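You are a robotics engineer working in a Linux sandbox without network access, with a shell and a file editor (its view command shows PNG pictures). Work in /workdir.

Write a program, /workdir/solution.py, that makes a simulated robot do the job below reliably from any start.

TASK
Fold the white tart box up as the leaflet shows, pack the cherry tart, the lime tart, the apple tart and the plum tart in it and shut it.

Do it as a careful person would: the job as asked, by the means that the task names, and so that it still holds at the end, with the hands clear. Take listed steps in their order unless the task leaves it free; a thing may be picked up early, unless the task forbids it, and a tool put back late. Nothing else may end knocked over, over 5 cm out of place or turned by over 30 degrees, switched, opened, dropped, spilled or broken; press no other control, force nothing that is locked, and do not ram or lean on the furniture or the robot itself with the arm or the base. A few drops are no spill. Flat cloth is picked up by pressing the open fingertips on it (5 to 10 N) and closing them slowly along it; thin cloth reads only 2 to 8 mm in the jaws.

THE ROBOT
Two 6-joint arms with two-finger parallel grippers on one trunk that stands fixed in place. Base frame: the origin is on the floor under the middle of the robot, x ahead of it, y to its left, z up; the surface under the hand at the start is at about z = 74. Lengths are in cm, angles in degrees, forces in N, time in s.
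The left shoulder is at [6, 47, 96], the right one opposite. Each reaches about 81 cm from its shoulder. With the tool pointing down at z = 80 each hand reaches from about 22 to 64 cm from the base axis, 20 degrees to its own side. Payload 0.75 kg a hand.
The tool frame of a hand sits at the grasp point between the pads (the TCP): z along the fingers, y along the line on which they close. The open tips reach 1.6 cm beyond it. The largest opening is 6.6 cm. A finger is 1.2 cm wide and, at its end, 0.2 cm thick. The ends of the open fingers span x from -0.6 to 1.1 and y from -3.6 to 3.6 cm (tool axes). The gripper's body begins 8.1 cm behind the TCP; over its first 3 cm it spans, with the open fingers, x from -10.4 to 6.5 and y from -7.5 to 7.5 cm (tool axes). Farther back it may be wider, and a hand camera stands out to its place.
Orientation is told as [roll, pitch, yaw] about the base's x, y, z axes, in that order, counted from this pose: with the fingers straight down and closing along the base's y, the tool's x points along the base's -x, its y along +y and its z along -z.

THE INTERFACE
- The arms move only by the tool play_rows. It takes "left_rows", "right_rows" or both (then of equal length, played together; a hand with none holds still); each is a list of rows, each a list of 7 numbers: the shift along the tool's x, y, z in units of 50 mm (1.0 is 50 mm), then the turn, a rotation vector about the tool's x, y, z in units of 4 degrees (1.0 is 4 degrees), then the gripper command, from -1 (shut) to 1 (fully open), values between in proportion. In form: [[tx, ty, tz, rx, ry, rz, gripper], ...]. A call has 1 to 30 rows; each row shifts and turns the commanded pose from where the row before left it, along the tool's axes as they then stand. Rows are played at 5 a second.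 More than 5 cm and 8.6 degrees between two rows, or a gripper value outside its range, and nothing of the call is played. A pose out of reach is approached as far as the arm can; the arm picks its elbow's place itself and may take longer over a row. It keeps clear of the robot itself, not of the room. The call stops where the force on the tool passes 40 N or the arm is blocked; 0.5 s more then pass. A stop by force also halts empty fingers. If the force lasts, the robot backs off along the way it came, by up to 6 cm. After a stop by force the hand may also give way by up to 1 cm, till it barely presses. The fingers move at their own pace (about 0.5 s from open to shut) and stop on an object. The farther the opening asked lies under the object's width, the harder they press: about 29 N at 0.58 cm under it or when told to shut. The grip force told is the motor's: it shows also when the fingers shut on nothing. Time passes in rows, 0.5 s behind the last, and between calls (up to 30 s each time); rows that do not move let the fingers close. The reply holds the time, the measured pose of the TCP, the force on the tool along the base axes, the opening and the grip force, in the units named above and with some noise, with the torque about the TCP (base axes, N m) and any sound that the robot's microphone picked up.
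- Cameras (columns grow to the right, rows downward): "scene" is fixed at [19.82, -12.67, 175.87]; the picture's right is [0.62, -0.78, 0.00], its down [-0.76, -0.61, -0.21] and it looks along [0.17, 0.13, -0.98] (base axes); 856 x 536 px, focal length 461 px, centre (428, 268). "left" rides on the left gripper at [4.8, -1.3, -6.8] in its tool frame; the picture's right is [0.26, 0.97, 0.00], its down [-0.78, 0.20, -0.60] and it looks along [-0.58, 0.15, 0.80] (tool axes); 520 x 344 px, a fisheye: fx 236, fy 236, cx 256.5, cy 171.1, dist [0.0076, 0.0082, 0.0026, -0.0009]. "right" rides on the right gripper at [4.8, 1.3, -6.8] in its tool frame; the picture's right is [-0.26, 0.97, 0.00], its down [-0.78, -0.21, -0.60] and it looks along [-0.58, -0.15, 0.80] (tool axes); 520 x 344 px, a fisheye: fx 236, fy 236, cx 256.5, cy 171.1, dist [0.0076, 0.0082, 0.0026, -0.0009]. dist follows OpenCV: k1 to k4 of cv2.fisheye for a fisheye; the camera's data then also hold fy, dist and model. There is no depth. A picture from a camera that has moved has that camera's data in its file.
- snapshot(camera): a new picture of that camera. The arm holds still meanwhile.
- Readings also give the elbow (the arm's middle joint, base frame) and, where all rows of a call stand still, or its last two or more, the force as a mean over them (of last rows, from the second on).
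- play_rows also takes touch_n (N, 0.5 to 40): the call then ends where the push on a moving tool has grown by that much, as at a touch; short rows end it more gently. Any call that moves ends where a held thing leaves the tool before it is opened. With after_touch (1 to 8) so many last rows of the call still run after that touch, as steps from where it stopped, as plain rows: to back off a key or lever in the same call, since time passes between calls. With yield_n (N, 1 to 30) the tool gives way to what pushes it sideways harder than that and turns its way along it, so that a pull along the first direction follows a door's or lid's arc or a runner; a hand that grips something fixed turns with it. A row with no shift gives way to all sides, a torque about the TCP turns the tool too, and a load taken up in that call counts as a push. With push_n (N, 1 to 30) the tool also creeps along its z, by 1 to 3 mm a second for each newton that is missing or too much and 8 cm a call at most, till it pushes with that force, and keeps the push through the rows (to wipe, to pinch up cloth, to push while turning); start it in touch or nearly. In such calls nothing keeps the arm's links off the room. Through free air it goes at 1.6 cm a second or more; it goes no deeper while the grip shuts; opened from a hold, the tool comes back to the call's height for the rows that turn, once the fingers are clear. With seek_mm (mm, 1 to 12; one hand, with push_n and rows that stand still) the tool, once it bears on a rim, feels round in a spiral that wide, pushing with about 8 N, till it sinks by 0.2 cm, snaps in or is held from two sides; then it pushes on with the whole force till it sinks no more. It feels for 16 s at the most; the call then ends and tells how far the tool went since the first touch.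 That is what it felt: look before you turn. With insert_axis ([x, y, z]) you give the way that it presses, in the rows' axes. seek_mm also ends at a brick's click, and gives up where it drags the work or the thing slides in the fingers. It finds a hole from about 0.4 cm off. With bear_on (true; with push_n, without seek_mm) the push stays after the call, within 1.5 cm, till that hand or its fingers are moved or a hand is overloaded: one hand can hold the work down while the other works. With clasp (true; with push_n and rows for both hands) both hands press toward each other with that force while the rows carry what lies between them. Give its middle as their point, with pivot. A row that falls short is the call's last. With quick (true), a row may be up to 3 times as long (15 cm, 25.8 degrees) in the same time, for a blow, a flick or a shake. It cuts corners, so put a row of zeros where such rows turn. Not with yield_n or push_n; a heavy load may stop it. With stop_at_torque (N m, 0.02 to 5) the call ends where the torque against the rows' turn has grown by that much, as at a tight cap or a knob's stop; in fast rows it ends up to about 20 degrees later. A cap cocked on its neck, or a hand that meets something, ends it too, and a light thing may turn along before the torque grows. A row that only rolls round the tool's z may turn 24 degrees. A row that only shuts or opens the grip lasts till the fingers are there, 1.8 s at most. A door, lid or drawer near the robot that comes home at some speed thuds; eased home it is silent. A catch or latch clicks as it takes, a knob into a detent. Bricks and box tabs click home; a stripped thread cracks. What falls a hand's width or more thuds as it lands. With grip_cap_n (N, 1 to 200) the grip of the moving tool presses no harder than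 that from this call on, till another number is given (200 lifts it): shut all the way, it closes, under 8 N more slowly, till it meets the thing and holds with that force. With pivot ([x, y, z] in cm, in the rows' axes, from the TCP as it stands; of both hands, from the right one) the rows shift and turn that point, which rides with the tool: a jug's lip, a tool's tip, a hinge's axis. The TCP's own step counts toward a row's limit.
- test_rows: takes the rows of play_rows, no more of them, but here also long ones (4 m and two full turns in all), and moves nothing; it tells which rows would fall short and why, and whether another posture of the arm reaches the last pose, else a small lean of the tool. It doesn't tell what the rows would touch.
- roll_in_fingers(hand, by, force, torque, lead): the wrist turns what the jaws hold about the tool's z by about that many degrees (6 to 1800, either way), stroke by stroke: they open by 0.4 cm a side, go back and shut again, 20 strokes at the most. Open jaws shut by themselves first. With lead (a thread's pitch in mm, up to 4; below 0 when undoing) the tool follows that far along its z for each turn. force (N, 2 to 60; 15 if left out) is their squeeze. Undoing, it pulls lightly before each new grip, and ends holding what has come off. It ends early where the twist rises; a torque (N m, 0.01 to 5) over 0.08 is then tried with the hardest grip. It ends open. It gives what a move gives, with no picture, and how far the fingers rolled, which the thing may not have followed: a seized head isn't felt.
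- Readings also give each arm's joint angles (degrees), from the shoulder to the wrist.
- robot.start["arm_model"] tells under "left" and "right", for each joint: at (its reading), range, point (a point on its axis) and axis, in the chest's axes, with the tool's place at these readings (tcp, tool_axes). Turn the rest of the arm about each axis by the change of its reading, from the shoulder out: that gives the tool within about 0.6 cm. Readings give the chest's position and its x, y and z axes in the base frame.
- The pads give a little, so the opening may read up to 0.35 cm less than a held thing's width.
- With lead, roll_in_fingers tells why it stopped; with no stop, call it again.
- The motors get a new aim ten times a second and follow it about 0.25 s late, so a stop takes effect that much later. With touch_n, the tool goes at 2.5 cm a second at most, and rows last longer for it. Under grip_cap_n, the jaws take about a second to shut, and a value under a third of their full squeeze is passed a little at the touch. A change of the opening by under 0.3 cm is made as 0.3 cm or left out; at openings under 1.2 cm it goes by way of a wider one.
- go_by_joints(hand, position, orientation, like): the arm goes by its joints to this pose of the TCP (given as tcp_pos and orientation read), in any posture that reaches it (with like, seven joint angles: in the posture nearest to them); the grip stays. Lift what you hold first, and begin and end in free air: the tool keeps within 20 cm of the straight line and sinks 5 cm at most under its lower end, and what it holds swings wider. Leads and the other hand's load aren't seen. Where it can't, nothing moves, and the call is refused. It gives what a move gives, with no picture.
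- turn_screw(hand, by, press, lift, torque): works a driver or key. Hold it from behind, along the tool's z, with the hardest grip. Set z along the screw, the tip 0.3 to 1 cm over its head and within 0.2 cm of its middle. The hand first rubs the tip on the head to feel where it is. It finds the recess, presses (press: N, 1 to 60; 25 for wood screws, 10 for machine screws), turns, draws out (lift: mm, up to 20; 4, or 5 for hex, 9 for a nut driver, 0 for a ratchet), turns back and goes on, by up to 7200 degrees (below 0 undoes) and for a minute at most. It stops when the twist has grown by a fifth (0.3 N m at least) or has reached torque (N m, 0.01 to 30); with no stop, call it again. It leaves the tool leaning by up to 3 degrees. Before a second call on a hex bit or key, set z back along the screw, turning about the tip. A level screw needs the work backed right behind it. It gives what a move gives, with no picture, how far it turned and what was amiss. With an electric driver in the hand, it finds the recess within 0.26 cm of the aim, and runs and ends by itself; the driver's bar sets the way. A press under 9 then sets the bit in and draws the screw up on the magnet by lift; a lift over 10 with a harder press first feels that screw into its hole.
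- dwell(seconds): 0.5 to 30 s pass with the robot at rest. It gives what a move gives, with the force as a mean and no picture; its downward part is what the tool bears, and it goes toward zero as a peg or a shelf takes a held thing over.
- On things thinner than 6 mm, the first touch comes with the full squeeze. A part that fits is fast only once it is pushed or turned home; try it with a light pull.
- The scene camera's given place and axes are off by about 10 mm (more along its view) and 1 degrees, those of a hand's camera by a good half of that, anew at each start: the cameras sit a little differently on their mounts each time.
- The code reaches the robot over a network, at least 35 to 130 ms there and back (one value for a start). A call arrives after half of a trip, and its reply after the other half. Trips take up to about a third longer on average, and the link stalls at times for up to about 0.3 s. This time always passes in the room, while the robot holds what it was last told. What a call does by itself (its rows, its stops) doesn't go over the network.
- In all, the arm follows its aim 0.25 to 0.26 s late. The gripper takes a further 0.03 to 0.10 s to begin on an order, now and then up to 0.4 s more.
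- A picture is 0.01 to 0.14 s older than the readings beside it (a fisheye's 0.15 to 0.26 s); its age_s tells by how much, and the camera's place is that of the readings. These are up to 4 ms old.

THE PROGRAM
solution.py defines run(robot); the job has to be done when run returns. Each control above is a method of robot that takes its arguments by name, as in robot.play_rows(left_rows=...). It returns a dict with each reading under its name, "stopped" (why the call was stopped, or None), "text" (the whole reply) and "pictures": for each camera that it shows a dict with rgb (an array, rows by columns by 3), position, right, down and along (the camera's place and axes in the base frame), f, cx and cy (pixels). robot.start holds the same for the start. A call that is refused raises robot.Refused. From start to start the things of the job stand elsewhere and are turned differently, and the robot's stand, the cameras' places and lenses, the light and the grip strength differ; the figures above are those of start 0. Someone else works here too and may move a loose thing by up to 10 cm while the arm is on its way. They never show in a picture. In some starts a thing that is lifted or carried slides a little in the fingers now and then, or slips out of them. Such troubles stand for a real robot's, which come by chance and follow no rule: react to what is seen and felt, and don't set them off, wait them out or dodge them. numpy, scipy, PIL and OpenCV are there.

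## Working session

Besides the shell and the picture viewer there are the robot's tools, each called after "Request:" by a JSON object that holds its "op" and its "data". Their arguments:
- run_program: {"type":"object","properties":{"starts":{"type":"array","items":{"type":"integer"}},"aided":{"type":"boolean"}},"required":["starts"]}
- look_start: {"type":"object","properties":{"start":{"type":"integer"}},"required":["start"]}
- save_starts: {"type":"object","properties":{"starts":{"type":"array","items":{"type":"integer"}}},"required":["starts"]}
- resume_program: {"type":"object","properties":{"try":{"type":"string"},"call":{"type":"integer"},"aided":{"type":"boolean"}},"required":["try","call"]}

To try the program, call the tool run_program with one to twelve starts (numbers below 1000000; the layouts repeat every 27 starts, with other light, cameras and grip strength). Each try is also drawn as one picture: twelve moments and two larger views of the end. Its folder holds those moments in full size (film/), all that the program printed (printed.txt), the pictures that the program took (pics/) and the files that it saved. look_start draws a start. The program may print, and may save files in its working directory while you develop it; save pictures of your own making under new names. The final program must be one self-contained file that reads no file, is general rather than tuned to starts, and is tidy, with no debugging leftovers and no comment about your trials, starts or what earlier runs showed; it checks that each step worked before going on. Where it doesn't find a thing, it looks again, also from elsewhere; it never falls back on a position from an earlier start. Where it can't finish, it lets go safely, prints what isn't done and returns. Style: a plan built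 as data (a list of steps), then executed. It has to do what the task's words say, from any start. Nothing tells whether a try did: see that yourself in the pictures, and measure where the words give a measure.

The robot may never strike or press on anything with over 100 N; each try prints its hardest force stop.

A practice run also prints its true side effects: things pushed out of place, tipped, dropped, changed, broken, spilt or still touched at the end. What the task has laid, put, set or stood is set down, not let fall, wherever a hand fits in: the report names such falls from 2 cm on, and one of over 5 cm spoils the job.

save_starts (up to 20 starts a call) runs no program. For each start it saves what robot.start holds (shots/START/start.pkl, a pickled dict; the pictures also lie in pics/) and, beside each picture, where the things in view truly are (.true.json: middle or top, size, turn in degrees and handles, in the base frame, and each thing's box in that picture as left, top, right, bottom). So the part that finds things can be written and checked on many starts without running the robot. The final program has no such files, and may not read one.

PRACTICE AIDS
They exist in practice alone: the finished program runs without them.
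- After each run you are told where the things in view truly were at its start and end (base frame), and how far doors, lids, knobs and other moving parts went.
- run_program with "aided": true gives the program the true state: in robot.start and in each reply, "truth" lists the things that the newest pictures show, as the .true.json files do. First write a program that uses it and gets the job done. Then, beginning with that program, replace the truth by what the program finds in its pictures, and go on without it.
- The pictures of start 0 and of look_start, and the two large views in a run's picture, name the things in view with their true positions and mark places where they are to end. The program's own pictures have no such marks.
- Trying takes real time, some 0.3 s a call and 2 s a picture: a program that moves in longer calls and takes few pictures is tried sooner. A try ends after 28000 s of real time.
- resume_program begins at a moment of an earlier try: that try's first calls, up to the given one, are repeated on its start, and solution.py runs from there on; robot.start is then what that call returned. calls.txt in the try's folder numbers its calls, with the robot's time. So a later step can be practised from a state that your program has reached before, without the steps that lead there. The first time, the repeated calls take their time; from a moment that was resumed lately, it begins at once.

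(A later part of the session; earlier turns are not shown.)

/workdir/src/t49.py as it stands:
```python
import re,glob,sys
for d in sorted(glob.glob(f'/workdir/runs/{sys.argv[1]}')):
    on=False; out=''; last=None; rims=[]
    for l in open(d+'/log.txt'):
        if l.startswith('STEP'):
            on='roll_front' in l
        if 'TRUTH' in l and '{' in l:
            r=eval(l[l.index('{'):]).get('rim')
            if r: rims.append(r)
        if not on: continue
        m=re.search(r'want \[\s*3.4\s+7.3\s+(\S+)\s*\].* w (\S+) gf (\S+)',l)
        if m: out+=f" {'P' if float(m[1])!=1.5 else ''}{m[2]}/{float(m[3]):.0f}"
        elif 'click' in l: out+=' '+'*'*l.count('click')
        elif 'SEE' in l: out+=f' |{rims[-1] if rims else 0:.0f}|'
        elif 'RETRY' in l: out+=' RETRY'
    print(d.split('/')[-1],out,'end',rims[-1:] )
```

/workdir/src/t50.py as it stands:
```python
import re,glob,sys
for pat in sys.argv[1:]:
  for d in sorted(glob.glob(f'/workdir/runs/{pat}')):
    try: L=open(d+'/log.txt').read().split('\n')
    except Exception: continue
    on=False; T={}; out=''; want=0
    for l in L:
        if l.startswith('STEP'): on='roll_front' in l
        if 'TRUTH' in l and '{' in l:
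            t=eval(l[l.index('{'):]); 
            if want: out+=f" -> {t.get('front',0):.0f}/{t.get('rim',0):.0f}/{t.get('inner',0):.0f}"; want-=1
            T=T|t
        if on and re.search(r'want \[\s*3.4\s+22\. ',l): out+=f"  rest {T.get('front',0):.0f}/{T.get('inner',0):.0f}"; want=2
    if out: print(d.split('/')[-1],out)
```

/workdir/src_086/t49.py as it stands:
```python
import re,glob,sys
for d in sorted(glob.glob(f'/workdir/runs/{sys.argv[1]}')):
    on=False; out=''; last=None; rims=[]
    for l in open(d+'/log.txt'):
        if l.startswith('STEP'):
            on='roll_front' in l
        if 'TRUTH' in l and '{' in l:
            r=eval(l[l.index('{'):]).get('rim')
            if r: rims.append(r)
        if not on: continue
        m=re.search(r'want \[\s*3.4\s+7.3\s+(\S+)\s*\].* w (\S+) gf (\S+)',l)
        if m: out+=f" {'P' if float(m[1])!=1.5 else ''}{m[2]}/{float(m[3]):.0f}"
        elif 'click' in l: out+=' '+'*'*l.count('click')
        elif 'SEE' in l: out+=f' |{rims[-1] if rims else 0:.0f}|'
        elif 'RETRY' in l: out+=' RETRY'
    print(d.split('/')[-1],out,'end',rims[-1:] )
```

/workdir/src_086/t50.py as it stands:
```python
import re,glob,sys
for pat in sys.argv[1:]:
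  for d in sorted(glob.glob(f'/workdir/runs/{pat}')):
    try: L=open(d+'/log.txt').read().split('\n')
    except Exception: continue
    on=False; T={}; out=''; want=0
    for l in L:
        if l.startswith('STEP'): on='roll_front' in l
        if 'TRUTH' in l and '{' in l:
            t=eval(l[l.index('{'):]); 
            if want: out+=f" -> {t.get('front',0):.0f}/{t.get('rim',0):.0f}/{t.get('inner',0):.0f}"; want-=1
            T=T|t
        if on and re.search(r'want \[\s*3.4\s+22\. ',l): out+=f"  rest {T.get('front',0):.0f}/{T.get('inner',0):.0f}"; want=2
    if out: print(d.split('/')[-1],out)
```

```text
truly, parts that move: white tart box lid turns from 90 (shut) to 0 (open) degrees: 0 at the start, -1 to 94.4 on the way, 94.4 at the end; white tart box back wall turns from 90 (shut) to 0 (open) degrees: -0 at the start, -0.5 to 90.6 on the way, 87.9 at the end; white tart box right lid wing turns from 90 (shut) to 0 (open) degrees: 0 at the start, 0 to 160.5 on the way, 88.5 at the end; white tart box right back ear turns from 90 (shut) to 0 (open) degrees: 0 at the start, -26.8 to 172 on the way, 90 at the end; white tart box left lid wing turns from 90 (shut) to 0 (open) degrees: 0 at the start, 0 to 161.9 on the way, 91.6 at the end; white tart box left back ear turns from 90 (shut) to 0 (open) degrees: 0 at the start, -16.3 to 172 on the way, 89.9 at the end; white tart box lid flap turns from 90 (shut) to 0 (open) degrees: 0 at the start, 0 to 113.5 on the way, 85.3 at the end; white tart box right side turns from 90 (shut) to 0 (open) degrees: -0 at the start, -0 to 145.9 on the way, 89.6 at the end

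start 1122: the program ran to its end; ended at 1006 s after 706 calls; force stops 0; side effects: none; picture: runs/086_start1122/film.png
truly, at the start (base frame, cm): white tart box middle [49.7, -3.7, 74.1], turned 6.0 degrees; cherry tart middle [39.1, 33.6, 74.9], turned 30.0 degrees; white tart box inside top [49.7, -3.5, 74.3], turned 6.0 degrees; lime tart middle [40.8, -38.2, 74.9], turned 103.0 degrees; apple tart middle [67.8, 30.1, 74.9], turned 135.0 degrees; plum tart middle [53.4, -34.6, 74.9], turned 103.0 degrees; white tart box left front ear middle [40.1, -15.4, 74.1], turned to -0.0 degrees (shut 90.0, open 0.0); white tart box left back ear middle [38.0, 5.9, 74.1], turned to 0.0 degrees (shut 90.0, open 0.0); white tart box left lid wing middle [38.0, 16.5, 74.1], turned to 0.0 degrees (shut 90.0, open 0.0); white tart box left side middle [39.0, -4.7, 74.1], turned to -0.0 degrees (shut 90.0, open 0.0); white tart box front wall middle [50.7, -14.4, 74.1], turned to -0.0 degrees (shut 90.0, open 0.0); white tart box wall top middle [51.0, -17.2, 74.1], turned to -0.0 degrees (shut 90.0, open 0.0); white tart box inner wall middle [51.3, -20.1, 74.1], turned to 0.0 degrees (shut 90.0, open 0.0); white tart box back wall middle [48.6, 7.0, 74.1], turned to -0.0 degrees (shut 90.0, open 0.0); white tart box lid middle [47.6, 17.1, 74.1], turned to 0.0 degrees (shut 90.0, open 0.0); white tart box lid flap middle [46.7, 26.8, 74.1], turned to 0.0 degrees (shut 90.0, open 0.0)
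truly, at the end (base frame, cm): white tart box inside top [39.9, -2.5, 74.3], turned 0.0 degrees; white tart box wall top middle [39.9, -10.5, 79.2], turned to 91.5 degrees (shut 90.0, open 0.0); white tart box front wall middle [39.9, -10.9, 76.7], turned to 89.4 degrees (shut 90.0, open 0.0); white tart box inner wall middle [39.9, -10.1, 76.7], turned to 87.7 degrees (shut 90.0, open 0.0); white tart box lid flap middle [39.9, -9.7, 76.5], turned to 85.4 degrees (shut 90.0, open 0.0); white tart box lid middle [39.9, -2.0, 78.9], turned to 94.4 degrees (shut 90.0, open 0.0); white tart box left side middle [31.8, -2.6, 76.7], turned to 89.7 degrees (shut 90.0, open 0.0); white tart box left lid wing middle [32.2, -2.2, 76.9], turned to 89.8 degrees (shut 90.0, open 0.0); white tart box right side middle [48.1, -2.7, 76.7], turned to 89.7 degrees (shut 90.0, open 0.0); white tart box back wall middle [40.0, 5.6, 76.7], turned to 88.0 degrees (shut 90.0, open 0.0); hand wheel middle [40.3, 44.8, 75.7], turned -90.0 degrees; drain bung middle [51.8, 42.0, 77.1], turned -90.0 degrees; basket handle middle [60.0, -46.8, 80.6], turned 0.0 degrees; spindle holder middle [54.8, 42.0, 75.2], turned -90.0 degrees; press spindle middle [57.8, 42.0, 78.3], turned -90.0 degrees; basket handle middle [60.0, -51.2, 80.6], turned 0.0 degrees
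truly, parts that move: white tart box left front ear turns from 90 (shut) to 0 (open) degrees: -0 at the start, -22.4 to 172 on the way, 89.6 at the end; white tart box left back ear turns from 90 (shut) to 0 (open) degrees: 0 at the start, -22.3 to 172 on the way, 89.8 at the end; white tart box left lid wing turns from 90 (shut) to 0 (open) degrees: 0 at the start, 0 to 160.2 on the way, 89.8 at the end; white tart box left side turns from 90 (shut) to 0 (open) degrees: -0 at the start, -0 to 144.5 on the way, 89.7 at the end; white tart box front wall turns from 90 (shut) to 0 (open) degrees: -0 at the start, -0.2 to 90.7 on the way, 89.4 at the end; white tart box wall top turns from 90 (shut) to 0 (open) degrees: -0 at the start, -0 to 92.8 on the way, 91.5 at the end; white tart box inner wall turns from 90 (shut) to 0 (open) degrees: 0 at the start, 0 to 124.7 on the way, 87.7 at the end; white tart box back wall turns from 90 (shut) to 0 (open) degrees: -0 at the start, -1.2 to 90.6 on the way, 88 at the end

start 1125: the program ran to its end; ended at 916 s after 637 calls; force stops 0; side effects: none; picture: runs/086_start1125/film.png
truly, at the start (base frame, cm): white tart box middle [44.9, 2.3, 74.1], turned -164.0 degrees; cherry tart middle [31.9, 28.4, 74.9], turned -119.0 degrees; white tart box inside top [44.9, 2.1, 74.3], turned -164.0 degrees; lime tart middle [37.8, -41.7, 74.9], turned -78.0 degrees; apple tart middle [48.3, 27.5, 74.9], turned 44.0 degrees; plum tart middle [35.7, -33.5, 74.9], turned -66.0 degrees; white tart box right lid wing middle [41.6, -20.8, 74.1], turned to 0.0 degrees (shut 90.0, open 0.0); white tart box right back ear middle [37.6, -11.0, 74.1], turned to 0.0 degrees (shut 90.0, open 0.0); white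 tart box right front ear middle [31.6, 9.6, 74.1], turned to -0.0 degrees (shut 90.0, open 0.0); white tart box lid middle [50.8, -17.8, 74.1], turned to 0.0 degrees (shut 90.0, open 0.0); white tart box wall top middle [41.0, 15.4, 74.1], turned to -0.0 degrees (shut 90.0, open 0.0); white tart box inner wall middle [40.2, 18.1, 74.1], turned to -0.0 degrees (shut 90.0, open 0.0); white tart box back wall middle [47.9, -8.0, 74.1], turned to -0.0 degrees (shut 90.0, open 0.0); white tart box front wall middle [41.8, 12.6, 74.1], turned to -0.0 degrees (shut 90.0, open 0.0); white tart box lid flap middle [53.5, -27.1, 74.1], turned to 0.0 degrees (shut 90.0, open 0.0); white tart box right side middle [34.6, -0.7, 74.1], turned to -0.0 degrees (shut 90.0, open 0.0)
truly, at the end (base frame, cm): white tart box wall top middle [40.2, 10.3, 79.3], turned to 89.3 degrees (shut 90.0, open 0.0); white tart box front wall middle [40.2, 10.7, 76.7], turned to 89.4 degrees (shut 90.0, open 0.0); white tart box inner wall middle [40.2, 9.9, 76.7], turned to 89.9 degrees (shut 90.0, open 0.0); white tart box lid middle [40.3, 1.8, 79.0], turned to 94.4 degrees (shut 90.0, open 0.0); white tart box right side middle [32.2, 2.4, 76.7], turned to 89.6 degrees (shut 90.0, open 0.0); white tart box right lid wing middle [32.6, 1.9, 77.0], turned to 88.0 degrees (shut 90.0, open 0.0); drain bung middle [46.8, 37.0, 77.1], turned -90.0 degrees; white tart box left side middle [48.5, 2.6, 76.7], turned to 89.6 degrees (shut 90.0, open 0.0); hand wheel middle [35.3, 39.8, 75.7], turned -90.0 degrees; press spindle middle [52.8, 37.0, 78.3], turned -90.0 degrees; spindle holder middle [49.8, 37.0, 75.2], turned -90.0 degrees; white tart box back wall middle [40.4, -5.8, 76.7], turned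 to 87.7 degrees (shut 90.0, open 0.0); pressing plate middle [49.8, 48.0, 79.5], turned -90.0 degrees; thumb nut middle [39.3, 50.5, 74.7], turned -90.0 degrees; thumb nut middle [32.3, 50.5, 74.7], turned -90.0 degrees; basket handle middle [55.0, -51.8, 80.6], turned 0.0 degrees
truly, parts that move: white tart box right lid wing turns from 90 (shut) to 0 (open) degrees: 0 at the start, 0 to 157.8 on the way, 88 at the end; white tart box right back ear turns from 90 (shut) to 0 (open) degrees: 0 at the start, -28.4 to 172 on the way, 89.5 at the end; white tart box right front ear turns from 90 (shut) to 0 (open) degrees: -0 at the start, -28.4 to 172 on the way, 89.6 at the end; white tart box lid turns from 90 (shut) to 0 (open) degrees: 0 at the start, -0.7 to 94.4 on the way, 94.4 at the end; white tart box wall top turns from 90 (shut) to 0 (open) degrees: -0 at the start, -0 to 90 on the way, 89.3 at the end; white tart box inner wall turns from 90 (shut) to 0 (open) degrees: -0 at the start, -0 to 122.8 on the way, 89.9 at the end; white tart box back wall turns from 90 (shut) to 0 (open) degrees: -0 at the start, -0.1 to 90.6 on the way, 87.7 at the end; white tart box front wall turns from 90 (shut) to 0 (open) degrees: -0 at the start, -0.2 to 90.8 on the way, 89.4 at the end

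start 1126: the program ran to its end; ended at 952 s after 651 calls; force stops 0; side effects: none; picture: runs/086_start1126/film.png
truly, at the start (base frame, cm): white tart box middle [46.2, 0.7, 74.1], turned 179.0 degrees; cherry tart middle [32.0, 30.9, 74.9], turned 63.0 degrees; white tart box inside top [46.2, 0.5, 74.3], turned 179.0 degrees; lime tart middle [30.0, -32.7, 74.9], turned 111.0 degrees; apple tart middle [50.0, 27.5, 74.9], turned 12.0 degrees; plum tart middle [62.6, -31.4, 74.9], turned 45.0 degrees; white tart box right lid wing middle [36.1, -20.4, 74.1], turned to 0.0 degrees (shut 90.0, open 0.0); white tart box right back ear middle [35.3, -9.8, 74.1], turned to 0.0 degrees (shut 90.0, open 0.0); white tart box lid middle [45.7, -20.2, 74.1], turned to 0.0 degrees (shut 90.0, open 0.0); white tart box back wall middle [46.0, -10.0, 74.1], turned to -0.0 degrees (shut 90.0, open 0.0); white tart box lid flap middle [45.5, -30.0, 74.1], turned to 0.0 degrees (shut 90.0, open 0.0); white tart box right side middle [35.5, 0.9, 74.1], turned to -0.0 degrees (shut 90.0, open 0.0); white tart box left lid wing middle [55.4, -20.8, 74.1], turned to 0.0 degrees (shut 90.0, open 0.0); white tart box left back ear middle [56.7, -10.2, 74.1], turned to 0.0 degrees (shut 90.0, open 0.0); white tart box right front ear middle [35.7, 11.7, 74.1], turned to -0.0 degrees (shut 90.0, open 0.0); white tart box wall top middle [46.5, 14.3, 74.1], turned to -0.0 degrees (shut 90.0, open 0.0)
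truly, at the end (base frame, cm): white tart box inside top [39.8, 2.0, 74.3], turned 179.0 degrees; white tart box wall top middle [40.0, 10.0, 79.3], turned to 88.7 degrees (shut 90.0, open 0.0); white tart box front wall middle [40.0, 10.4, 76.7], turned to 89.4 degrees (shut 90.0, open 0.0); white tart box inner wall middle [40.0, 9.7, 76.7], turned to 90.5 degrees (shut 90.0, open 0.0); white tart box lid middle [39.8, 1.5, 78.9], turned to 94.7 degrees (shut 90.0, open 0.0); white tart box right side middle [31.7, 2.4, 76.7], turned to 89.6 degrees (shut 90.0, open 0.0); white tart box right lid wing middle [32.1, 1.9, 76.9], turned to 89.9 degrees (shut 90.0, open 0.0); white tart box left side middle [48.0, 2.0, 76.7], turned to 89.6 degrees (shut 90.0, open 0.0); drain bung middle [41.8, 42.0, 77.1], turned -90.0 degrees; white tart box back wall middle [39.7, -6.1, 76.7], turned to 87.7 degrees (shut 90.0, open 0.0); press spindle middle [47.8, 42.0, 78.3], turned -90.0 degrees; spindle holder middle [44.8, 42.0, 75.2], turned -90.0 degrees; hand wheel middle [30.3, 44.8, 75.7], turned -90.0 degrees; basket handle middle [50.0, -46.8, 80.6], turned 0.0 degrees; pressing plate middle [44.8, 53.0, 79.5], turned -90.0 degrees; tart box leaflet middle [72.4, 4.2, 87.3], turned -93.0 degrees
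truly, parts that move: white tart box right lid wing turns from 90 (shut) to 0 (open) degrees: 0 at the start, 0 to 159 on the way, 89.9 at the end; white tart box right back ear turns from 90 (shut) to 0 (open) degrees: 0 at the start, -32.1 to 172 on the way, 89.6 at the end; white tart box lid turns from 90 (shut) to 0 (open) degrees: 0 at the start, -1.4 to 94.7 on the way, 94.7 at the end; white tart box back wall turns from 90 (shut) to 0 (open) degrees: -0 at the start, -0.3 to 90.6 on the way, 87.7 at the end; white tart box lid flap turns from 90 (shut) to 0 (open) degrees: 0 at the start, 0 to 110.3 on the way, 85 at the end; white tart box right side turns from 90 (shut) to 0 (open) degrees: -0 at the start, -0 to 148 on the way, 89.6 at the end; white tart box left lid wing turns from 90 (shut) to 0 (open) degrees: 0 at the start, 0 to 163.1 on the way, 91.2 at the end; white tart box left back ear turns from 90 (shut) to 0 (open) degrees: 0 at the start, -16.2 to 172 on the way, 91.8 at the end
Trying again to pack the lime tart: the lime tart is not under the hand

start 1127: the program ran to its end; ended at 441 s after 294 calls; force stops 0; side effects: tart box right side is still touched; picture: runs/086_start1127/film.png
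truly, at the start (base frame, cm): white tart box middle [49.4, 2.0, 74.1], turned -169.0 degrees; cherry tart middle [42.7, 28.0, 74.9], turned 85.0 degrees; white tart box inside top [49.4, 1.8, 74.3], turned -169.0 degrees; lime tart middle [42.7, -32.8, 74.9], turned -76.0 degrees; apple tart middle [53.8, 28.4, 74.9], turned 61.0 degrees; plum tart middle [63.2, -37.6, 74.9], turned -53.0 degrees; white tart box right front ear middle [36.9, 10.6, 74.1], turned to -0.0 degrees (shut 90.0, open 0.0); white tart box right back ear middle [40.8, -10.5, 74.1], turned to 0.0 degrees (shut 90.0, open 0.0); white tart box right lid wing middle [43.8, -20.7, 74.1], turned to 0.0 degrees (shut 90.0, open 0.0); white tart box wall top middle [46.9, 15.4, 74.1], turned to -0.0 degrees (shut 90.0, open 0.0); white tart box inner wall middle [46.4, 18.2, 74.1], turned to -0.0 degrees (shut 90.0, open 0.0); white tart box front wall middle [47.4, 12.5, 74.1], turned to -0.0 degrees (shut 90.0, open 0.0); white tart box right side middle [38.8, 0.0, 74.1], turned to 0.0 degrees (shut 90.0, open 0.0); white tart box back wall middle [51.3, -8.6, 74.1], turned to -0.0 degrees (shut 90.0, open 0.0); white tart box lid middle [53.2, -18.6, 74.1], turned to 0.0 degrees (shut 90.0, open 0.0); white tart box left front ear middle [57.9, 14.5, 74.1], turned to -0.0 degrees (shut 90.0, open 0.0)
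truly, at the end (base frame, cm): white tart box middle [53.6, 5.8, 74.1], turned 171.0 degrees; cherry tart middle [42.7, 28.0, 74.9], turned 85.0 degrees; white tart box inside top [53.6, 5.6, 74.3], turned 171.0 degrees; lime tart middle [42.0, -36.6, 74.9], turned -61.0 degrees; apple tart middle [53.8, 28.4, 74.9], turned 61.0 degrees; plum tart middle [63.2, -37.6, 74.9], turned -53.0 degrees; white tart box right front ear middle [46.7, 17.7, 76.7], turned to -1.2 degrees (shut 90.0, open 0.0); white tart box right side middle [45.1, 7.1, 76.7], turned to 80.1 degrees (shut 90.0, open 0.0); white tart box front wall middle [55.2, 16.4, 74.2], turned to 0.1 degrees (shut 90.0, open 0.0); white tart box wall top middle [55.7, 19.3, 74.2], turned to 0.4 degrees (shut 90.0, open 0.0); white tart box inner wall middle [56.1, 22.1, 74.2], turned to -0.0 degrees (shut 90.0, open 0.0); white tart box left front ear middle [65.8, 14.8, 74.2], turned to 0.2 degrees (shut 90.0, open 0.0); white tart box right back ear middle [43.5, -3.5, 76.7], turned to -1.2 degrees (shut 90.0, open 0.0); white tart box left side middle [64.2, 4.2, 74.2], turned to 0.3 degrees (shut 90.0, open 0.0); white tart box back wall middle [52.0, -4.8, 74.1], turned to -0.0 degrees (shut 90.0, open 0.0); white tart box left back ear middle [62.6, -6.3, 74.2], turned to 0.2 degrees (shut 90.0, open 0.0)
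truly, parts that move: white tart box right front ear turns from 90 (shut) to 0 (open) degrees: -0 at the start, -3.8 to 0.1 on the way, -1.2 at the end; white tart box right back ear turns from 90 (shut) to 0 (open) degrees: 0 at the start, -3.8 to 0 on the way, -1.2 at the end; white tart box right lid wing turns from 90 (shut) to 0 (open) degrees: 0 at the start, 0 to 0.4 on the way, 0.4 at the end; white tart box wall top turns from 90 (shut) to 0 (open) degrees: -0 at the start, -0 to 0.4 on the way, 0.4 at the end; white tart box inner wall turns from 90 (shut) to 0 (open) degrees: -0 at the start, -0 to -0 on the way, -0 at the end; white tart box front wall turns from 90 (shut) to 0 (open) degrees: -0 at the start, -0 to 0.3 on the way, 0.1 at the end; white tart box right side turns from 90 (shut) to 0 (open) degrees: 0 at the start, 0 to 136.5 on the way, 80.1 at the end; white tart box back wall turns from 90 (shut) to 0 (open) degrees: -0 at the start, -0.1 to -0 on the way, -0 at the end
Trying again to fold up the near side: a pose is out of reach
Trying again to fold up the near side: a pose is out of reach
Trying again to fold up the near side: a pose is out of reach
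Trying again to fold up the near side: a pose is out of reach
Trying again to fold up the near side: a pose is out of reach
FAILED a pose is out of reach

start 1128: the program ran to its end; ended at 970 s after 633 calls; force stops 0; side effects: none; picture: runs/086_start1128/film.png
truly, at the start (base frame, cm): white tart box middle [46.6, 4.0, 74.1], turned 151.0 degrees; cherry tart middle [38.6, 31.7, 74.9], turned 84.0 degrees; white tart box inside top [46.5, 3.9, 74.3], turned 151.0 degrees; lime tart middle [44.7, -29.5, 74.9], turned 171.0 degrees; apple tart middle [54.4, 30.4, 74.9], turned 172.0 degrees; plum tart middle [71.9, -29.2, 74.9], turned 160.0 degrees; white tart box right side middle [37.3, 9.2, 74.1], turned to -0.0 degrees (shut 90.0, open 0.0); white tart box right front ear middle [42.5, 18.6, 74.1], turned to -0.0 degrees (shut 90.0, open 0.0); white tart box lid middle [36.4, -14.3, 74.1], turned to -0.0 degrees (shut 90.0, open 0.0); white tart box right lid wing middle [27.8, -9.8, 74.1], turned to 0.0 degrees (shut 90.0, open 0.0); white tart box back wall middle [41.4, -5.3, 74.1], turned to -0.0 degrees (shut 90.0, open 0.0); white tart box right back ear middle [32.1, -0.1, 74.1], turned to 0.0 degrees (shut 90.0, open 0.0); white tart box lid flap middle [31.6, -22.7, 74.1], turned to 0.0 degrees (shut 90.0, open 0.0); white tart box left lid wing middle [44.7, -19.3, 74.1], turned to 0.0 degrees (shut 90.0, open 0.0); white tart box front wall middle [51.8, 13.4, 74.1], turned to -0.0 degrees (shut 90.0, open 0.0); white tart box left back ear middle [50.7, -10.5, 74.1], turned to 0.0 degrees (shut 90.0, open 0.0)
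truly, at the end (base frame, cm): white tart box inside top [40.2, 2.5, 74.3], turned -179.0 degrees; white tart box wall top middle [40.1, 10.5, 79.3], turned to 90.1 degrees (shut 90.0, open 0.0); white tart box front wall middle [40.1, 10.9, 76.7], turned to 89.4 degrees (shut 90.0, open 0.0); white tart box inner wall middle [40.1, 10.1, 76.7], turned to 89.1 degrees (shut 90.0, open 0.0); white tart box lid flap middle [40.1, 9.7, 76.5], turned to 85.2 degrees (shut 90.0, open 0.0); white tart box lid middle [40.2, 2.0, 78.9], turned to 94.6 degrees (shut 90.0, open 0.0); white tart box right side middle [32.1, 2.5, 76.7], turned to 89.7 degrees (shut 90.0, open 0.0); white tart box right lid wing middle [32.5, 2.1, 76.9], turned to 89.7 degrees (shut 90.0, open 0.0); white tart box left side middle [48.4, 2.8, 76.7], turned to 89.7 degrees (shut 90.0, open 0.0); white tart box back wall middle [40.4, -5.6, 76.7], turned to 87.9 degrees (shut 90.0, open 0.0); hand wheel middle [40.3, 44.8, 75.7], turned -90.0 degrees; drain bung middle [51.8, 42.0, 77.1], turned -90.0 degrees; spindle holder middle [54.8, 42.0, 75.2], turned -90.0 degrees; press spindle middle [57.8, 42.0, 78.3], turned -90.0 degrees; thumb nut middle [44.3, 55.5, 74.7], turned -90.0 degrees; pressing plate middle [54.8, 53.0, 79.5], turned -90.0 degrees
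truly, parts that move: white tart box right side turns from 90 (shut) to 0 (open) degrees: -0 at the start, -0 to 141.4 on the way, 89.7 at the end; white tart box right front ear turns from 90 (shut) to 0 (open) degrees: -0 at the start, -14.2 to 172 on the way, 89.6 at the end; white tart box lid turns from 90 (shut) to 0 (open) degrees: -0 at the start, -0.4 to 94.6 on the way, 94.6 at the end; white tart box right lid wing turns from 90 (shut) to 0 (open) degrees: 0 at the start, 0 to 160.9 on the way, 89.7 at the end; white tart box back wall turns from 90 (shut) to 0 (open) degrees: -0 at the start, -0.4 to 90.6 on the way, 87.9 at the end; white tart box right back ear turns from 90 (shut) to 0 (open) degrees: 0 at the start, -14.1 to 172 on the way, 89.8 at the end; white tart box lid flap turns from 90 (shut) to 0 (open) degrees: 0 at the start, 0 to 114.2 on the way, 85.2 at the end; white tart box left lid wing turns from 90 (shut) to 0 (open) degrees: 0 at the start, 0 to 162.3 on the way, 91.9 at the end

start 1129: the program ran to its end; ended at 911 s after 625 calls; force stops 0; side effects: none; picture: runs/086_start1129/film.png
truly, at the start (base frame, cm): white tart box middle [46.3, 5.7, 74.1], turned 170.0 degrees; cherry tart middle [41.0, 32.1, 74.9], turned 102.0 degrees; white tart box inside top [46.3, 5.5, 74.3], turned 170.0 degrees; lime tart middle [35.1, -39.2, 74.9], turned 178.0 degrees; apple tart middle [66.5, 24.3, 74.9], turned 15.0 degrees; plum tart middle [37.0, -30.1, 74.9], turned 27.0 degrees; white tart box right front ear middle [37.6, 18.1, 74.1], turned to -0.0 degrees (shut 90.0, open 0.0); white tart box right side middle [35.8, 7.5, 74.1], turned to -0.0 degrees (shut 90.0, open 0.0); white tart box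 front wall middle [48.2, 16.2, 74.1], turned to -0.0 degrees (shut 90.0, open 0.0); white tart box wall top middle [48.7, 19.1, 74.1], turned to -0.0 degrees (shut 90.0, open 0.0); white tart box inner wall middle [49.2, 21.9, 74.1], turned to -0.0 degrees (shut 90.0, open 0.0); white tart box lid flap middle [41.1, -24.5, 74.1], turned to 0.0 degrees (shut 90.0, open 0.0); white tart box right lid wing middle [33.2, -13.6, 74.1], turned to 0.0 degrees (shut 90.0, open 0.0); white tart box lid middle [42.7, -14.9, 74.1], turned to 0.0 degrees (shut 90.0, open 0.0); white tart box right back ear middle [34.0, -3.0, 74.1], turned to 0.0 degrees (shut 90.0, open 0.0); white tart box left front ear middle [58.7, 14.4, 74.1], turned to -0.0 degrees (shut 90.0, open 0.0)
truly, at the end (base frame, cm): white tart box inside top [39.6, 1.8, 74.3], turned -179.0 degrees; white tart box wall top middle [39.5, 9.9, 79.3], turned to 89.1 degrees (shut 90.0, open 0.0); white tart box front wall middle [39.4, 10.2, 76.7], turned to 89.4 degrees (shut 90.0, open 0.0); white tart box inner wall middle [39.5, 9.5, 76.7], turned to 90.1 degrees (shut 90.0, open 0.0); white tart box lid middle [39.6, 1.3, 78.9], turned to 94.8 degrees (shut 90.0, open 0.0); white tart box right side middle [31.4, 1.9, 76.7], turned to 89.7 degrees (shut 90.0, open 0.0); white tart box right lid wing middle [31.8, 1.4, 76.9], turned to 89.1 degrees (shut 90.0, open 0.0); white tart box left side middle [47.7, 2.1, 76.7], turned to 89.7 degrees (shut 90.0, open 0.0); white tart box back wall middle [39.7, -6.3, 76.7], turned to 87.7 degrees (shut 90.0, open 0.0); hand wheel middle [40.3, 44.8, 75.7], turned -90.0 degrees; drain bung middle [51.8, 42.0, 77.1], turned -90.0 degrees; spindle holder middle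 [54.8, 42.0, 75.2], turned -90.0 degrees; press spindle middle [57.8, 42.0, 78.3], turned -90.0 degrees; thumb nut middle [44.3, 55.5, 74.7], turned -90.0 degrees; pressing plate middle [54.8, 53.0, 79.5], turned -90.0 degrees; basket handle middle [60.0, -46.8, 80.6], turned 0.0 degrees
truly, parts that move: white tart box right front ear turns from 90 (shut) to 0 (open) degrees: -0 at the start, -16.9 to 172 on the way, 89.6 at the end; white tart box right side turns from 90 (shut) to 0 (open) degrees: -0 at the start, -0 to 142.4 on the way, 89.7 at the end; white tart box front wall turns from 90 (shut) to 0 (open) degrees: -0 at the start, -0.2 to 91.6 on the way, 89.4 at the end; white tart box wall top turns from 90 (shut) to 0 (open) degrees: -0 at the start, -0 to 90 on the way, 89.1 at the end; white tart box inner wall turns from 90 (shut) to 0 (open) degrees: -0 at the start, -0 to 124.3 on the way, 90.1 at the end; white tart box lid flap turns from 90 (shut) to 0 (open) degrees: 0 at the start, 0 to 109.1 on the way, 84.9 at the end; white tart box right lid wing turns from 90 (shut) to 0 (open) degrees: 0 at the start, 0 to 161.7 on the way, 89.1 at the end; white tart box lid turns from 90 (shut) to 0 (open) degrees: 0 at the start, -0.3 to 94.8 on the way, 94.8 at the end
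```

```bash
cd /workdir/src && python3 st.py 086_start1127; python3 t49.py '086_*'; python3 t50.py '086*' | cut -c1-110; cd ../runs; grep -n "RETRY\|FAILED\|STEP" 086_start1127/log.txt; n=$(grep -n RETRY 086_start1127/log.txt | head -1 | cut -d: -f1); sed -n "$((n-32)),$((n+22))p" 086_start1127/log.txt | sed -E "s/ T \[[^]]*\]//; s/ r \[[^]]*\] F/ F/" | cut -c1-170
```

```text
== 086_start1127
0@0 find_box :
1@17 scout :
2@29 make_room : lime [ 42.75 -36.5 ] 0.7 set
3@44 side-: . . <-18,32> . <-18,32> 14 <-18,32> 21 <-18,32> 27 <-18,32> 32 <-18,32> 61 <-18,32> !RETRY a pose is out of reach 73(see 61)[share 0.45] 73 72 72 <-18,32> !RETRY a pose is out of reach 77 77 77 <-9,32> !RETRY a pose is out of reach 78 77 77 <-18,32> !RETRY a pose is out of reach 78 78 78 <-9,32> !RETRY a pose is out 
086_start1110  |6| P1.36/31 P0.82/33 0.82/33 0.88/7 ** |80| end [89.9]
086_start1112  |1| P1.88/25 P1.12/21 P0.8/31 0.82/33 RETRY |28| P0.82/33 0.82/32 RETRY |31| P0.82/32 0.82/33 0.87/7 ** |79| end [89.0]
086_start1116  |1| P1.16/19 P0.82/32 0.82/33 0.89/7 ** |79| end [89.2]
086_start1117  |1| P1.55/29 P0.83/32 0.84/33 RETRY |29| P0.8/33 0.8/33 0.88/7 ** |80| end [90.1]
086_start1118  |1| P1.74/23 P0.82/33 0.82/33 0.88/7 ** |80| end [89.3]
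086_start1120  |1| P1.15/20 P0.8/33 0.8/33 0.88/7 ** |78| end [86.8]
086_start1122  |1| P1.17/30 P0.81/33 0.81/33 0.88/7 0.81/31 0.88/8 ** |79| end [91.5]
086_start1125  |6| P1.78/25 P0.84/33 0.84/33 0.9/6 ** |78| end [89.3]
086_start1126  |2| P1.32/21 P0.81/21 0.81/27 0.88/7 ** |79| end [88.7]
086_start1127  end []
086_start1128  |4| P2.18/29 P1.29/20 P0.81/24 0.81/33 0.88/6 ** |80| end [90.1]
086_start1129  |1| P1.26/24 P0.81/23 0.79/31 0.89/7 ** |78| end [89.1]
086_start1110   rest 0/24 -> 84/4/31 -> 91/14/89
086_start1112   rest 0/24 -> 88/4/30 -> 91/14/91
086_start1116   rest 0/28 -> 86/3/34 -> 91/14/92
086_start1117   rest 0/21 -> 89/4/26 -> 92/16/87
086_start1118   rest 0/27 -> 87/3/33 -> 91/14/89
086_start1120   rest 0/33 -> 87/4/42 -> 91/13/89
086_start1122   rest 0/25 -> 86/4/30 -> 91/14/93
086_start1125   rest 0/24 -> 86/4/31 -> 91/14/89
086_start1126   rest 1/32 -> 88/4/40 -> 91/13/91
086_start1128   rest 0/28 -> 86/3/33 -> 91/13/91
086_start1129   rest 0/32 -> 88/3/39 -> 92/13/88
1:STEP 0 after call 0 t=0 find_box []
23:STEP 1 after call 17 t=14 scout []
41:STEP 2 after call 29 t=28 make_room []
60:STEP 3 after call 44 t=50 crease_panel ['side-', 80, 147, 1, 6, 3.5]
202:   RETRY a pose is out of reach
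244:   RETRY a pose is out of reach
282:   RETRY a pose is out of reach
328:   RETRY a pose is out of reach
365:   RETRY a pose is out of reach
411:FAILED a pose is out of reach
   stroke -1 -18 32 0 -0.3
[130] t=164 l want [-6.53  6.    5.67] off [ 0.01 -0.12 -0.2 ] F [ 6. -4. -2.] w 6.6 gf 0.0
[131] t=166 l want [-6.53  6.    0.8 ] off [-0.13 -0.18 -0.09] F [ 0. -0.  2.] w 6.6 gf 0.1
[132] t=167 l want [-6.53  6.    0.8 ] off [ 0.03  0.07 -0.16] F [ 0. -1.  0.] w 6.6 gf 0.1
[133] t=168 l want [-7.32  6.    0.28] off [-0.12  0.31 -0.05] F [ 0. -2. 20.] w 6.6 gf 0.1
   LEVEL -1.2 -0.16
[134] t=170 l want [-7.26  6.    0.28] off [ 0.05  0.33 -0.05] F [-2.  2. 19.] w 5.57 gf 7.0
   BITE 0.27 of 0.8
[135] t=172 l want [-6.53  6.    0.3 ] off [ 0.08  0.38 -0.13] F [-7.  2. 20.] w 4.51 gf 2.1
   [136] right TRUTH ([50.6, 3.4, 74.1], 1.0, 0) {'side-': 77.7}
[137] t=176 l want [-6.53  6.    0.3 ] off [-0.31  0.41 -0.08] F [-8.  3. 27.] w 1.25 gf 0.1
   [138] right TRUTH ([50.9, 3.3, 74.1], 1.0, 0) {'side-': 112.5}
[139] t=180 l want [-6.53  6.    8.  ] off [ 0.19  0.21 -0.21] F [ 7. -4. -2.] w 6.6 gf 0.1
[140] t=181 l want [-13.45   6.45  12.1 ] off [ 0.18  0.2  -0.17] F [ 3. -3. -2.] w 6.6 gf 0.1
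   [141] left TRUTH ([51.6, 3.3, 74.2], 1.0, 0) {'side-': 61.3}
[142] t=183 l want [-2.45  6.45 12.1 ] off [ 0.32  0.42 -0.03] F [-8.  8. -2.] w 6.6 gf 0.2
   [143] left TRUTH ([51.6, 3.3, 74.2], 1.0, 0) {'side-': 61.3}
   [144] right TRUTH ([51.6, 3.3, 74.2], 1.0, 0) {'side-': 61.3}
   SEE [52.31  3.51  0.73] {'side-': 61.0, 'back ear-': -16.0} 0.9
   stroke -1 -18 32 0 -13.9
[145] t=185 l want [-4.68  6.    7.5 ] off [ 0.2  -0.09 -0.37] F [ 6. -5. -3.] w 6.6 gf 0.1
[146] t=186 l want [-4.68  6.    0.8 ] off [ 0.01  0.16 -0.06] F [-1.  2.  2.] w 6.6 gf 0.1
[147] t=187 l want [-5.47  6.    0.28] off [-0.07  0.36 -0.08] F [ 3. -2. 21.] w 6.58 gf 0.0
   LEVEL -1.2 -0.05
[148] t=190 l want [-5.41  6.    0.28] off [ 0.23  0.43 -0.06] F [-0.  1. 19.] w 5.23 gf 0.2
   BITE -0.07 of 0.8
   !!EASE 149 left [-1.3  5. ] [ -31.09   84.05   18.83  -32.     94.53 -124.6 ]
[149] t=192 l want [-4.68  6.    0.3 ] off [ 0.12  0.4  -0.1 ] F [-7.  2. 21.] w 2.42 gf 4.0
   [150] right TRUTH ([51.6, 3.3, 74.1], 1.0, 0) {'side-': 134.4}
   !!EASE 151 left [-2.1  0. ] [ -30.92   86.15   14.95  -32.04   96.12 -125.4 ]
   !! ['left hand out of reach, approached as far as the arm can: row 5 (row 5: joint 2 at its end (1 is at the shoulder); short by 0.5 cm and 1.0 degrees)']
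[151] t=193 l want [-4.68  6.    0.3 ] off [-0.21  0.41  0.06] F [-4.  0. 19.] w 2.28 gf 5.9
   RETRY a pose is out of reach
   !!EASE 152 left [-0.9 13. ] [ -29.78   79.5     6.25  -30.26  108.29 -130.91]
[152] t=197 l want [-3.25  7.95 13.  ] off [ 0.74  1.79 -3.64] F [ 5. -2. -1.] w 3.48 gf 0.1
[154] t=201 r want [-25.55 -34.35  25.63] off [-0.15 -0.    0.18] F [ 1. -1. -4.] w 6.6 gf 0.0
   !!EASE 156 left [-0.9  0. ] [ -30.15   79.42    6.34  -28.91  107.75 -123.13]
[156] t=208 l want [-3.  11.   2.8] off [-0.03 -0.14 -0.03] F [ 0. -1.  1.] w 2.98 gf 0.1
[156] t=208 r want [ -3.  -19.    2.8] off [-0.24 -0.24 -0.03] F [-2. -2.  2.] w 3.0 gf 0.1
[157] t=214 l want [-5.05 11.06 11.  ] off [ 0.05 -0.11  0.04] F [-0.  0. -3.] w 2.98 gf 0.1
[157] t=214 r want [ -5.46 -18.94  11.  ] off [-0.12  0.03 -0.2 ] F [-0. -1. -4.] w 3.0 gf 0.0
   [158] left TRUTH ([53.6, 4.8, 74.2], -10.0, 0) {'side-': 72.6}
   [159] right TRUTH ([53.6, 4.8, 74.2], -10.0, 0) {'side-': 72.6}
   SEE [52.49  4.86 -5.38] {'side-': 61.0, 'back ear-': -16.0} 0.45
   [160] scene TRUTH ([53.6, 4.8, 74.2], -10.0, 0) {'side-': 72.6}
   SEE [ 54.43   4.95 -10.24] {'side-': 72.0, 'back ear-': -15.9} 0.93
[161] t=217 l want [-3.  11.   2.8] off [0.17 0.06 0.23] F [ 0. -1.  2.] w 2.98 gf 0.1
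[161] t=217 r want [ -3.  -19.    2.8] off [-0.25 -0.24 -0.1 ] F [-4. -5.  1.] w 3.0 gf 0.1
[162] t=223 l want [-9.16  7.91 11.  ] off [ 0.15  0.16 -0.41] F [-0.  1. -3.] w 2.98 gf 0.1
[162] t=223 r want [ -3.46 -21.54  11.  ] off [ 0.03 -0.08 -0.1 ] F [-1.  2. -4.] w 3.0 gf 0.1
   [163] left TRUTH ([50.0, 3.4, 74.2], -2.0, 0) {'side-': 72.4}
   [164] right TRUTH ([50.0, 3.4, 74.2], -2.0, 0) {'side-': 72.4}
   SEE [50.76  3.56 -1.83] {'side-': 71.7, 'back ear-': -15.9} 0.83
[165] t=226 r want [-22.65 -35.3   21.6 ] off [0.24 0.21 0.14] F [4. 3. 1.] w 6.6 gf 0.1
[166] t=231 l want [-13.45   6.45  12.1 ] off [ 0.04 -0.1  -0.24] F [ 5. -5. -1.] w 6.58 gf 0.0
```

```bash
cd /workdir/src && grep -n "edge" c_*.py g_pack.py a_geo.py | cut -c1-170; sed -n '/^def table_edge/,/^$/p' c_*.py g_pack.py; sed -n '/^def scout/,/^$/p' g_pack.py; cd ../runs; sed -n 20,41p 086_start1127/log.txt | grep -v "want" | cut -c1-200; grep -h EDGE 086*/log.txt 070*/log.txt 069*/log.txt | tr '\n' ' '
```

```text
c_see.py:6:CUT_WORTH = 25    # so many pixels of white are worth one pixel's length of a cut edge
c_see.py:43:        """Rate each pixel as card, as wood and as a dark cut edge on card."""
c_see.py:83:        """The length, in pixels, over which dark lines on white lie where these panels show their cut edges."""
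c_see.py:100:    def find_edges(self, pixels, normals, reach):
c_see.py:155:            offset, clear = view.find_edges(pixels, normals, reach if view.fisheye else max(reach // 2, 3))
c_see.py:217:def scan(box, views, folds, edge):
c_see.py:218:    """The box with the one of these folds that matches the pictures best. edge: where the table begins."""
c_see.py:233:        evidence = (sample(view.card, pixels) * ((ahead > edge + 1) & (ahead < 62)) - sample(view.wood, pixels)).ravel()
g_pack.py:15:    """Look over the table for the tarts, for its near edge and for whatever else stands on it."""
g_pack.py:38:    if job.edge is None:
g_pack.py:40:        job.edge = np.percentile(TABLETOP.places[bare[:, ahead].argmax(axis=0), 0, 0], 30)
g_pack.py:41:        log('   EDGE', job.edge)  # log
g_pack.py:71:        low = ramp(heights - radii, 13, 3) * ramp(middles[:, 0] - job.edge, 3, 8) * radii
a_geo.py:123:    """name: (parent, point on the crease, way from the crease to the free edge, convex outline).
a_geo.py:237:        """How far each ray runs before it meets a panel, and whether it meets white there or a cut edge."""
def scout(job):
    """Look over the table for the tarts, for its near edge and for whatever else stands on it."""
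    votes = {name: 0 for name in TARTS if name not in job.packed}
    free = TABLETOP.under([job.box])
    bare = np.zeros_like(free)
    for count, (x, y, camera) in enumerate(((36, 27, -20), (48, 22, 25), (33, 16, -70), (46, 30, -45), (30, 22, 40))):
        job.travel(**{side: Pose([x, y * sign, TABLE + 19], facing(camera * sign), width=WIDE)
                      for side, sign in SIGN.items()})
        for view in map(job.view, ('scene', *SIGN)):
            looks = TABLETOP.looks(view, FILLING)
            for name in votes:
                votes[name] += ramp(TABLETOP.likeness(looks, name), 0.5, 0.9)
            if view.fisheye:
                bare |= TABLETOP.mean(TABLETOP.looks(view, 0)['table'], 0, 0.8) > 0.6
        missing = [name for name in votes if votes[name].max() < 1.5]
        if count >= 2 and not missing:
            break
    else:
        raise Failed(f'the {missing[0]} tart is not to be seen')
    for name in votes:
        job.tarts[name] = TABLETOP.best(cv2.GaussianBlur(votes[name], (0, 0), 2))
        free |= TABLETOP.off(job.tarts[name]) < TART_RADIUS + 1.5
    free = TABLETOP.mean(free | bare, 0, 1.5) > 0.5
    job.elbow_room = TABLETOP.distance_to(~free)
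    if job.edge is None:
        ahead = np.abs(TABLETOP.places[0, :, 1]) < 30
        job.edge = np.percentile(TABLETOP.places[bare[:, ahead].argmax(axis=0), 0, 0], 30)
        log('   EDGE', job.edge)  # log
    log('   TARTS', job.tarts, {name: round(float(v.max()), 1) for name, v in votes.items()})  # log
    cv2.imwrite(f'room{job.robot.n}.png', np.uint8(np.clip(job.elbow_room * 30, 0, 255))[::-1, ::-1])  # log

   [17] right TRUTH ([49.4, 2.0, 74.1], 11.0, 0) {}
   GAINS [1.   1.07 1.14] [1.   1.03 1.03] [1.   1.01 1.04]
   CAL [50.2   2.17 10.36] 0.85 [-1.5  0.4 -0.4  5.2 -2.3 -1.5 -0.2 -0.4 -0.1 -0.3  0.1  0.  -0.6 -0.3 -1.5] [-0.4 -0.1 -0.2  0.1 -0.4  1.1  0.3  0.2 -0.1 -0.1  0.3  0.2  0.  -0.1  1.1]
STEP 1 after call 17 t=14 scout []
   [19] scene TRUTH ([49.4, 2.0, 74.1], 11.0, 0) {}
   [20] left TRUTH ([49.4, 2.0, 74.1], 11.0, 0) {}
   [21] right TRUTH ([49.4, 2.0, 74.1], 11.0, 0) {}
   [23] scene TRUTH ([49.4, 2.0, 74.1], 11.0, 0) {}
   [24] left TRUTH ([49.4, 2.0, 74.1], 11.0, 0) {}
   [25] right TRUTH ([49.4, 2.0, 74.1], 11.0, 0) {}
   [27] scene TRUTH ([49.4, 2.0, 74.1], 11.0, 0) {}
   [28] left TRUTH ([49.4, 2.0, 74.1], 11.0, 0) {}
   [29] right TRUTH ([49.4, 2.0, 74.1], 11.0, 0) {}
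   EDGE 36.25
   TARTS {'cherry': array([43.5 , 28.25]), 'lime': array([ 43.5, -32.5]), 'apple': array([54.5, 28.5]), 'plum': array([ 63.75, -37.25])} {'cherry': 6.3, 'lime': 5.5, 'apple': 7.0, 'plum': 5.7}
STEP 2 after call 29 t=28 make_room []
   EDGE 21.5    EDGE 31.0    EDGE 28.5    EDGE 26.0    EDGE 31.0    EDGE 27.0    EDGE 31.25    EDGE 26.0    EDGE 21.5    EDGE 36.25    EDGE 31.0    EDGE 30.5    EDGE 26.25    EDGE 31.5    EDGE 30.5    EDGE 21.099999999999998    EDGE 31.25    EDGE 31.0    EDGE 25.5    EDGE 26.5    EDGE 31.0    EDGE 31.0    EDGE 30.5    EDGE 25.75    EDGE 26.0    EDGE 31.0    EDGE 28.75    EDGE 31.0    EDGE 26.25    EDGE 30.599999999999998    EDGE 30.5    EDGE 30.0    EDGE 26.0    EDGE 21.5    EDGE 31.0    EDGE 27.75 
```

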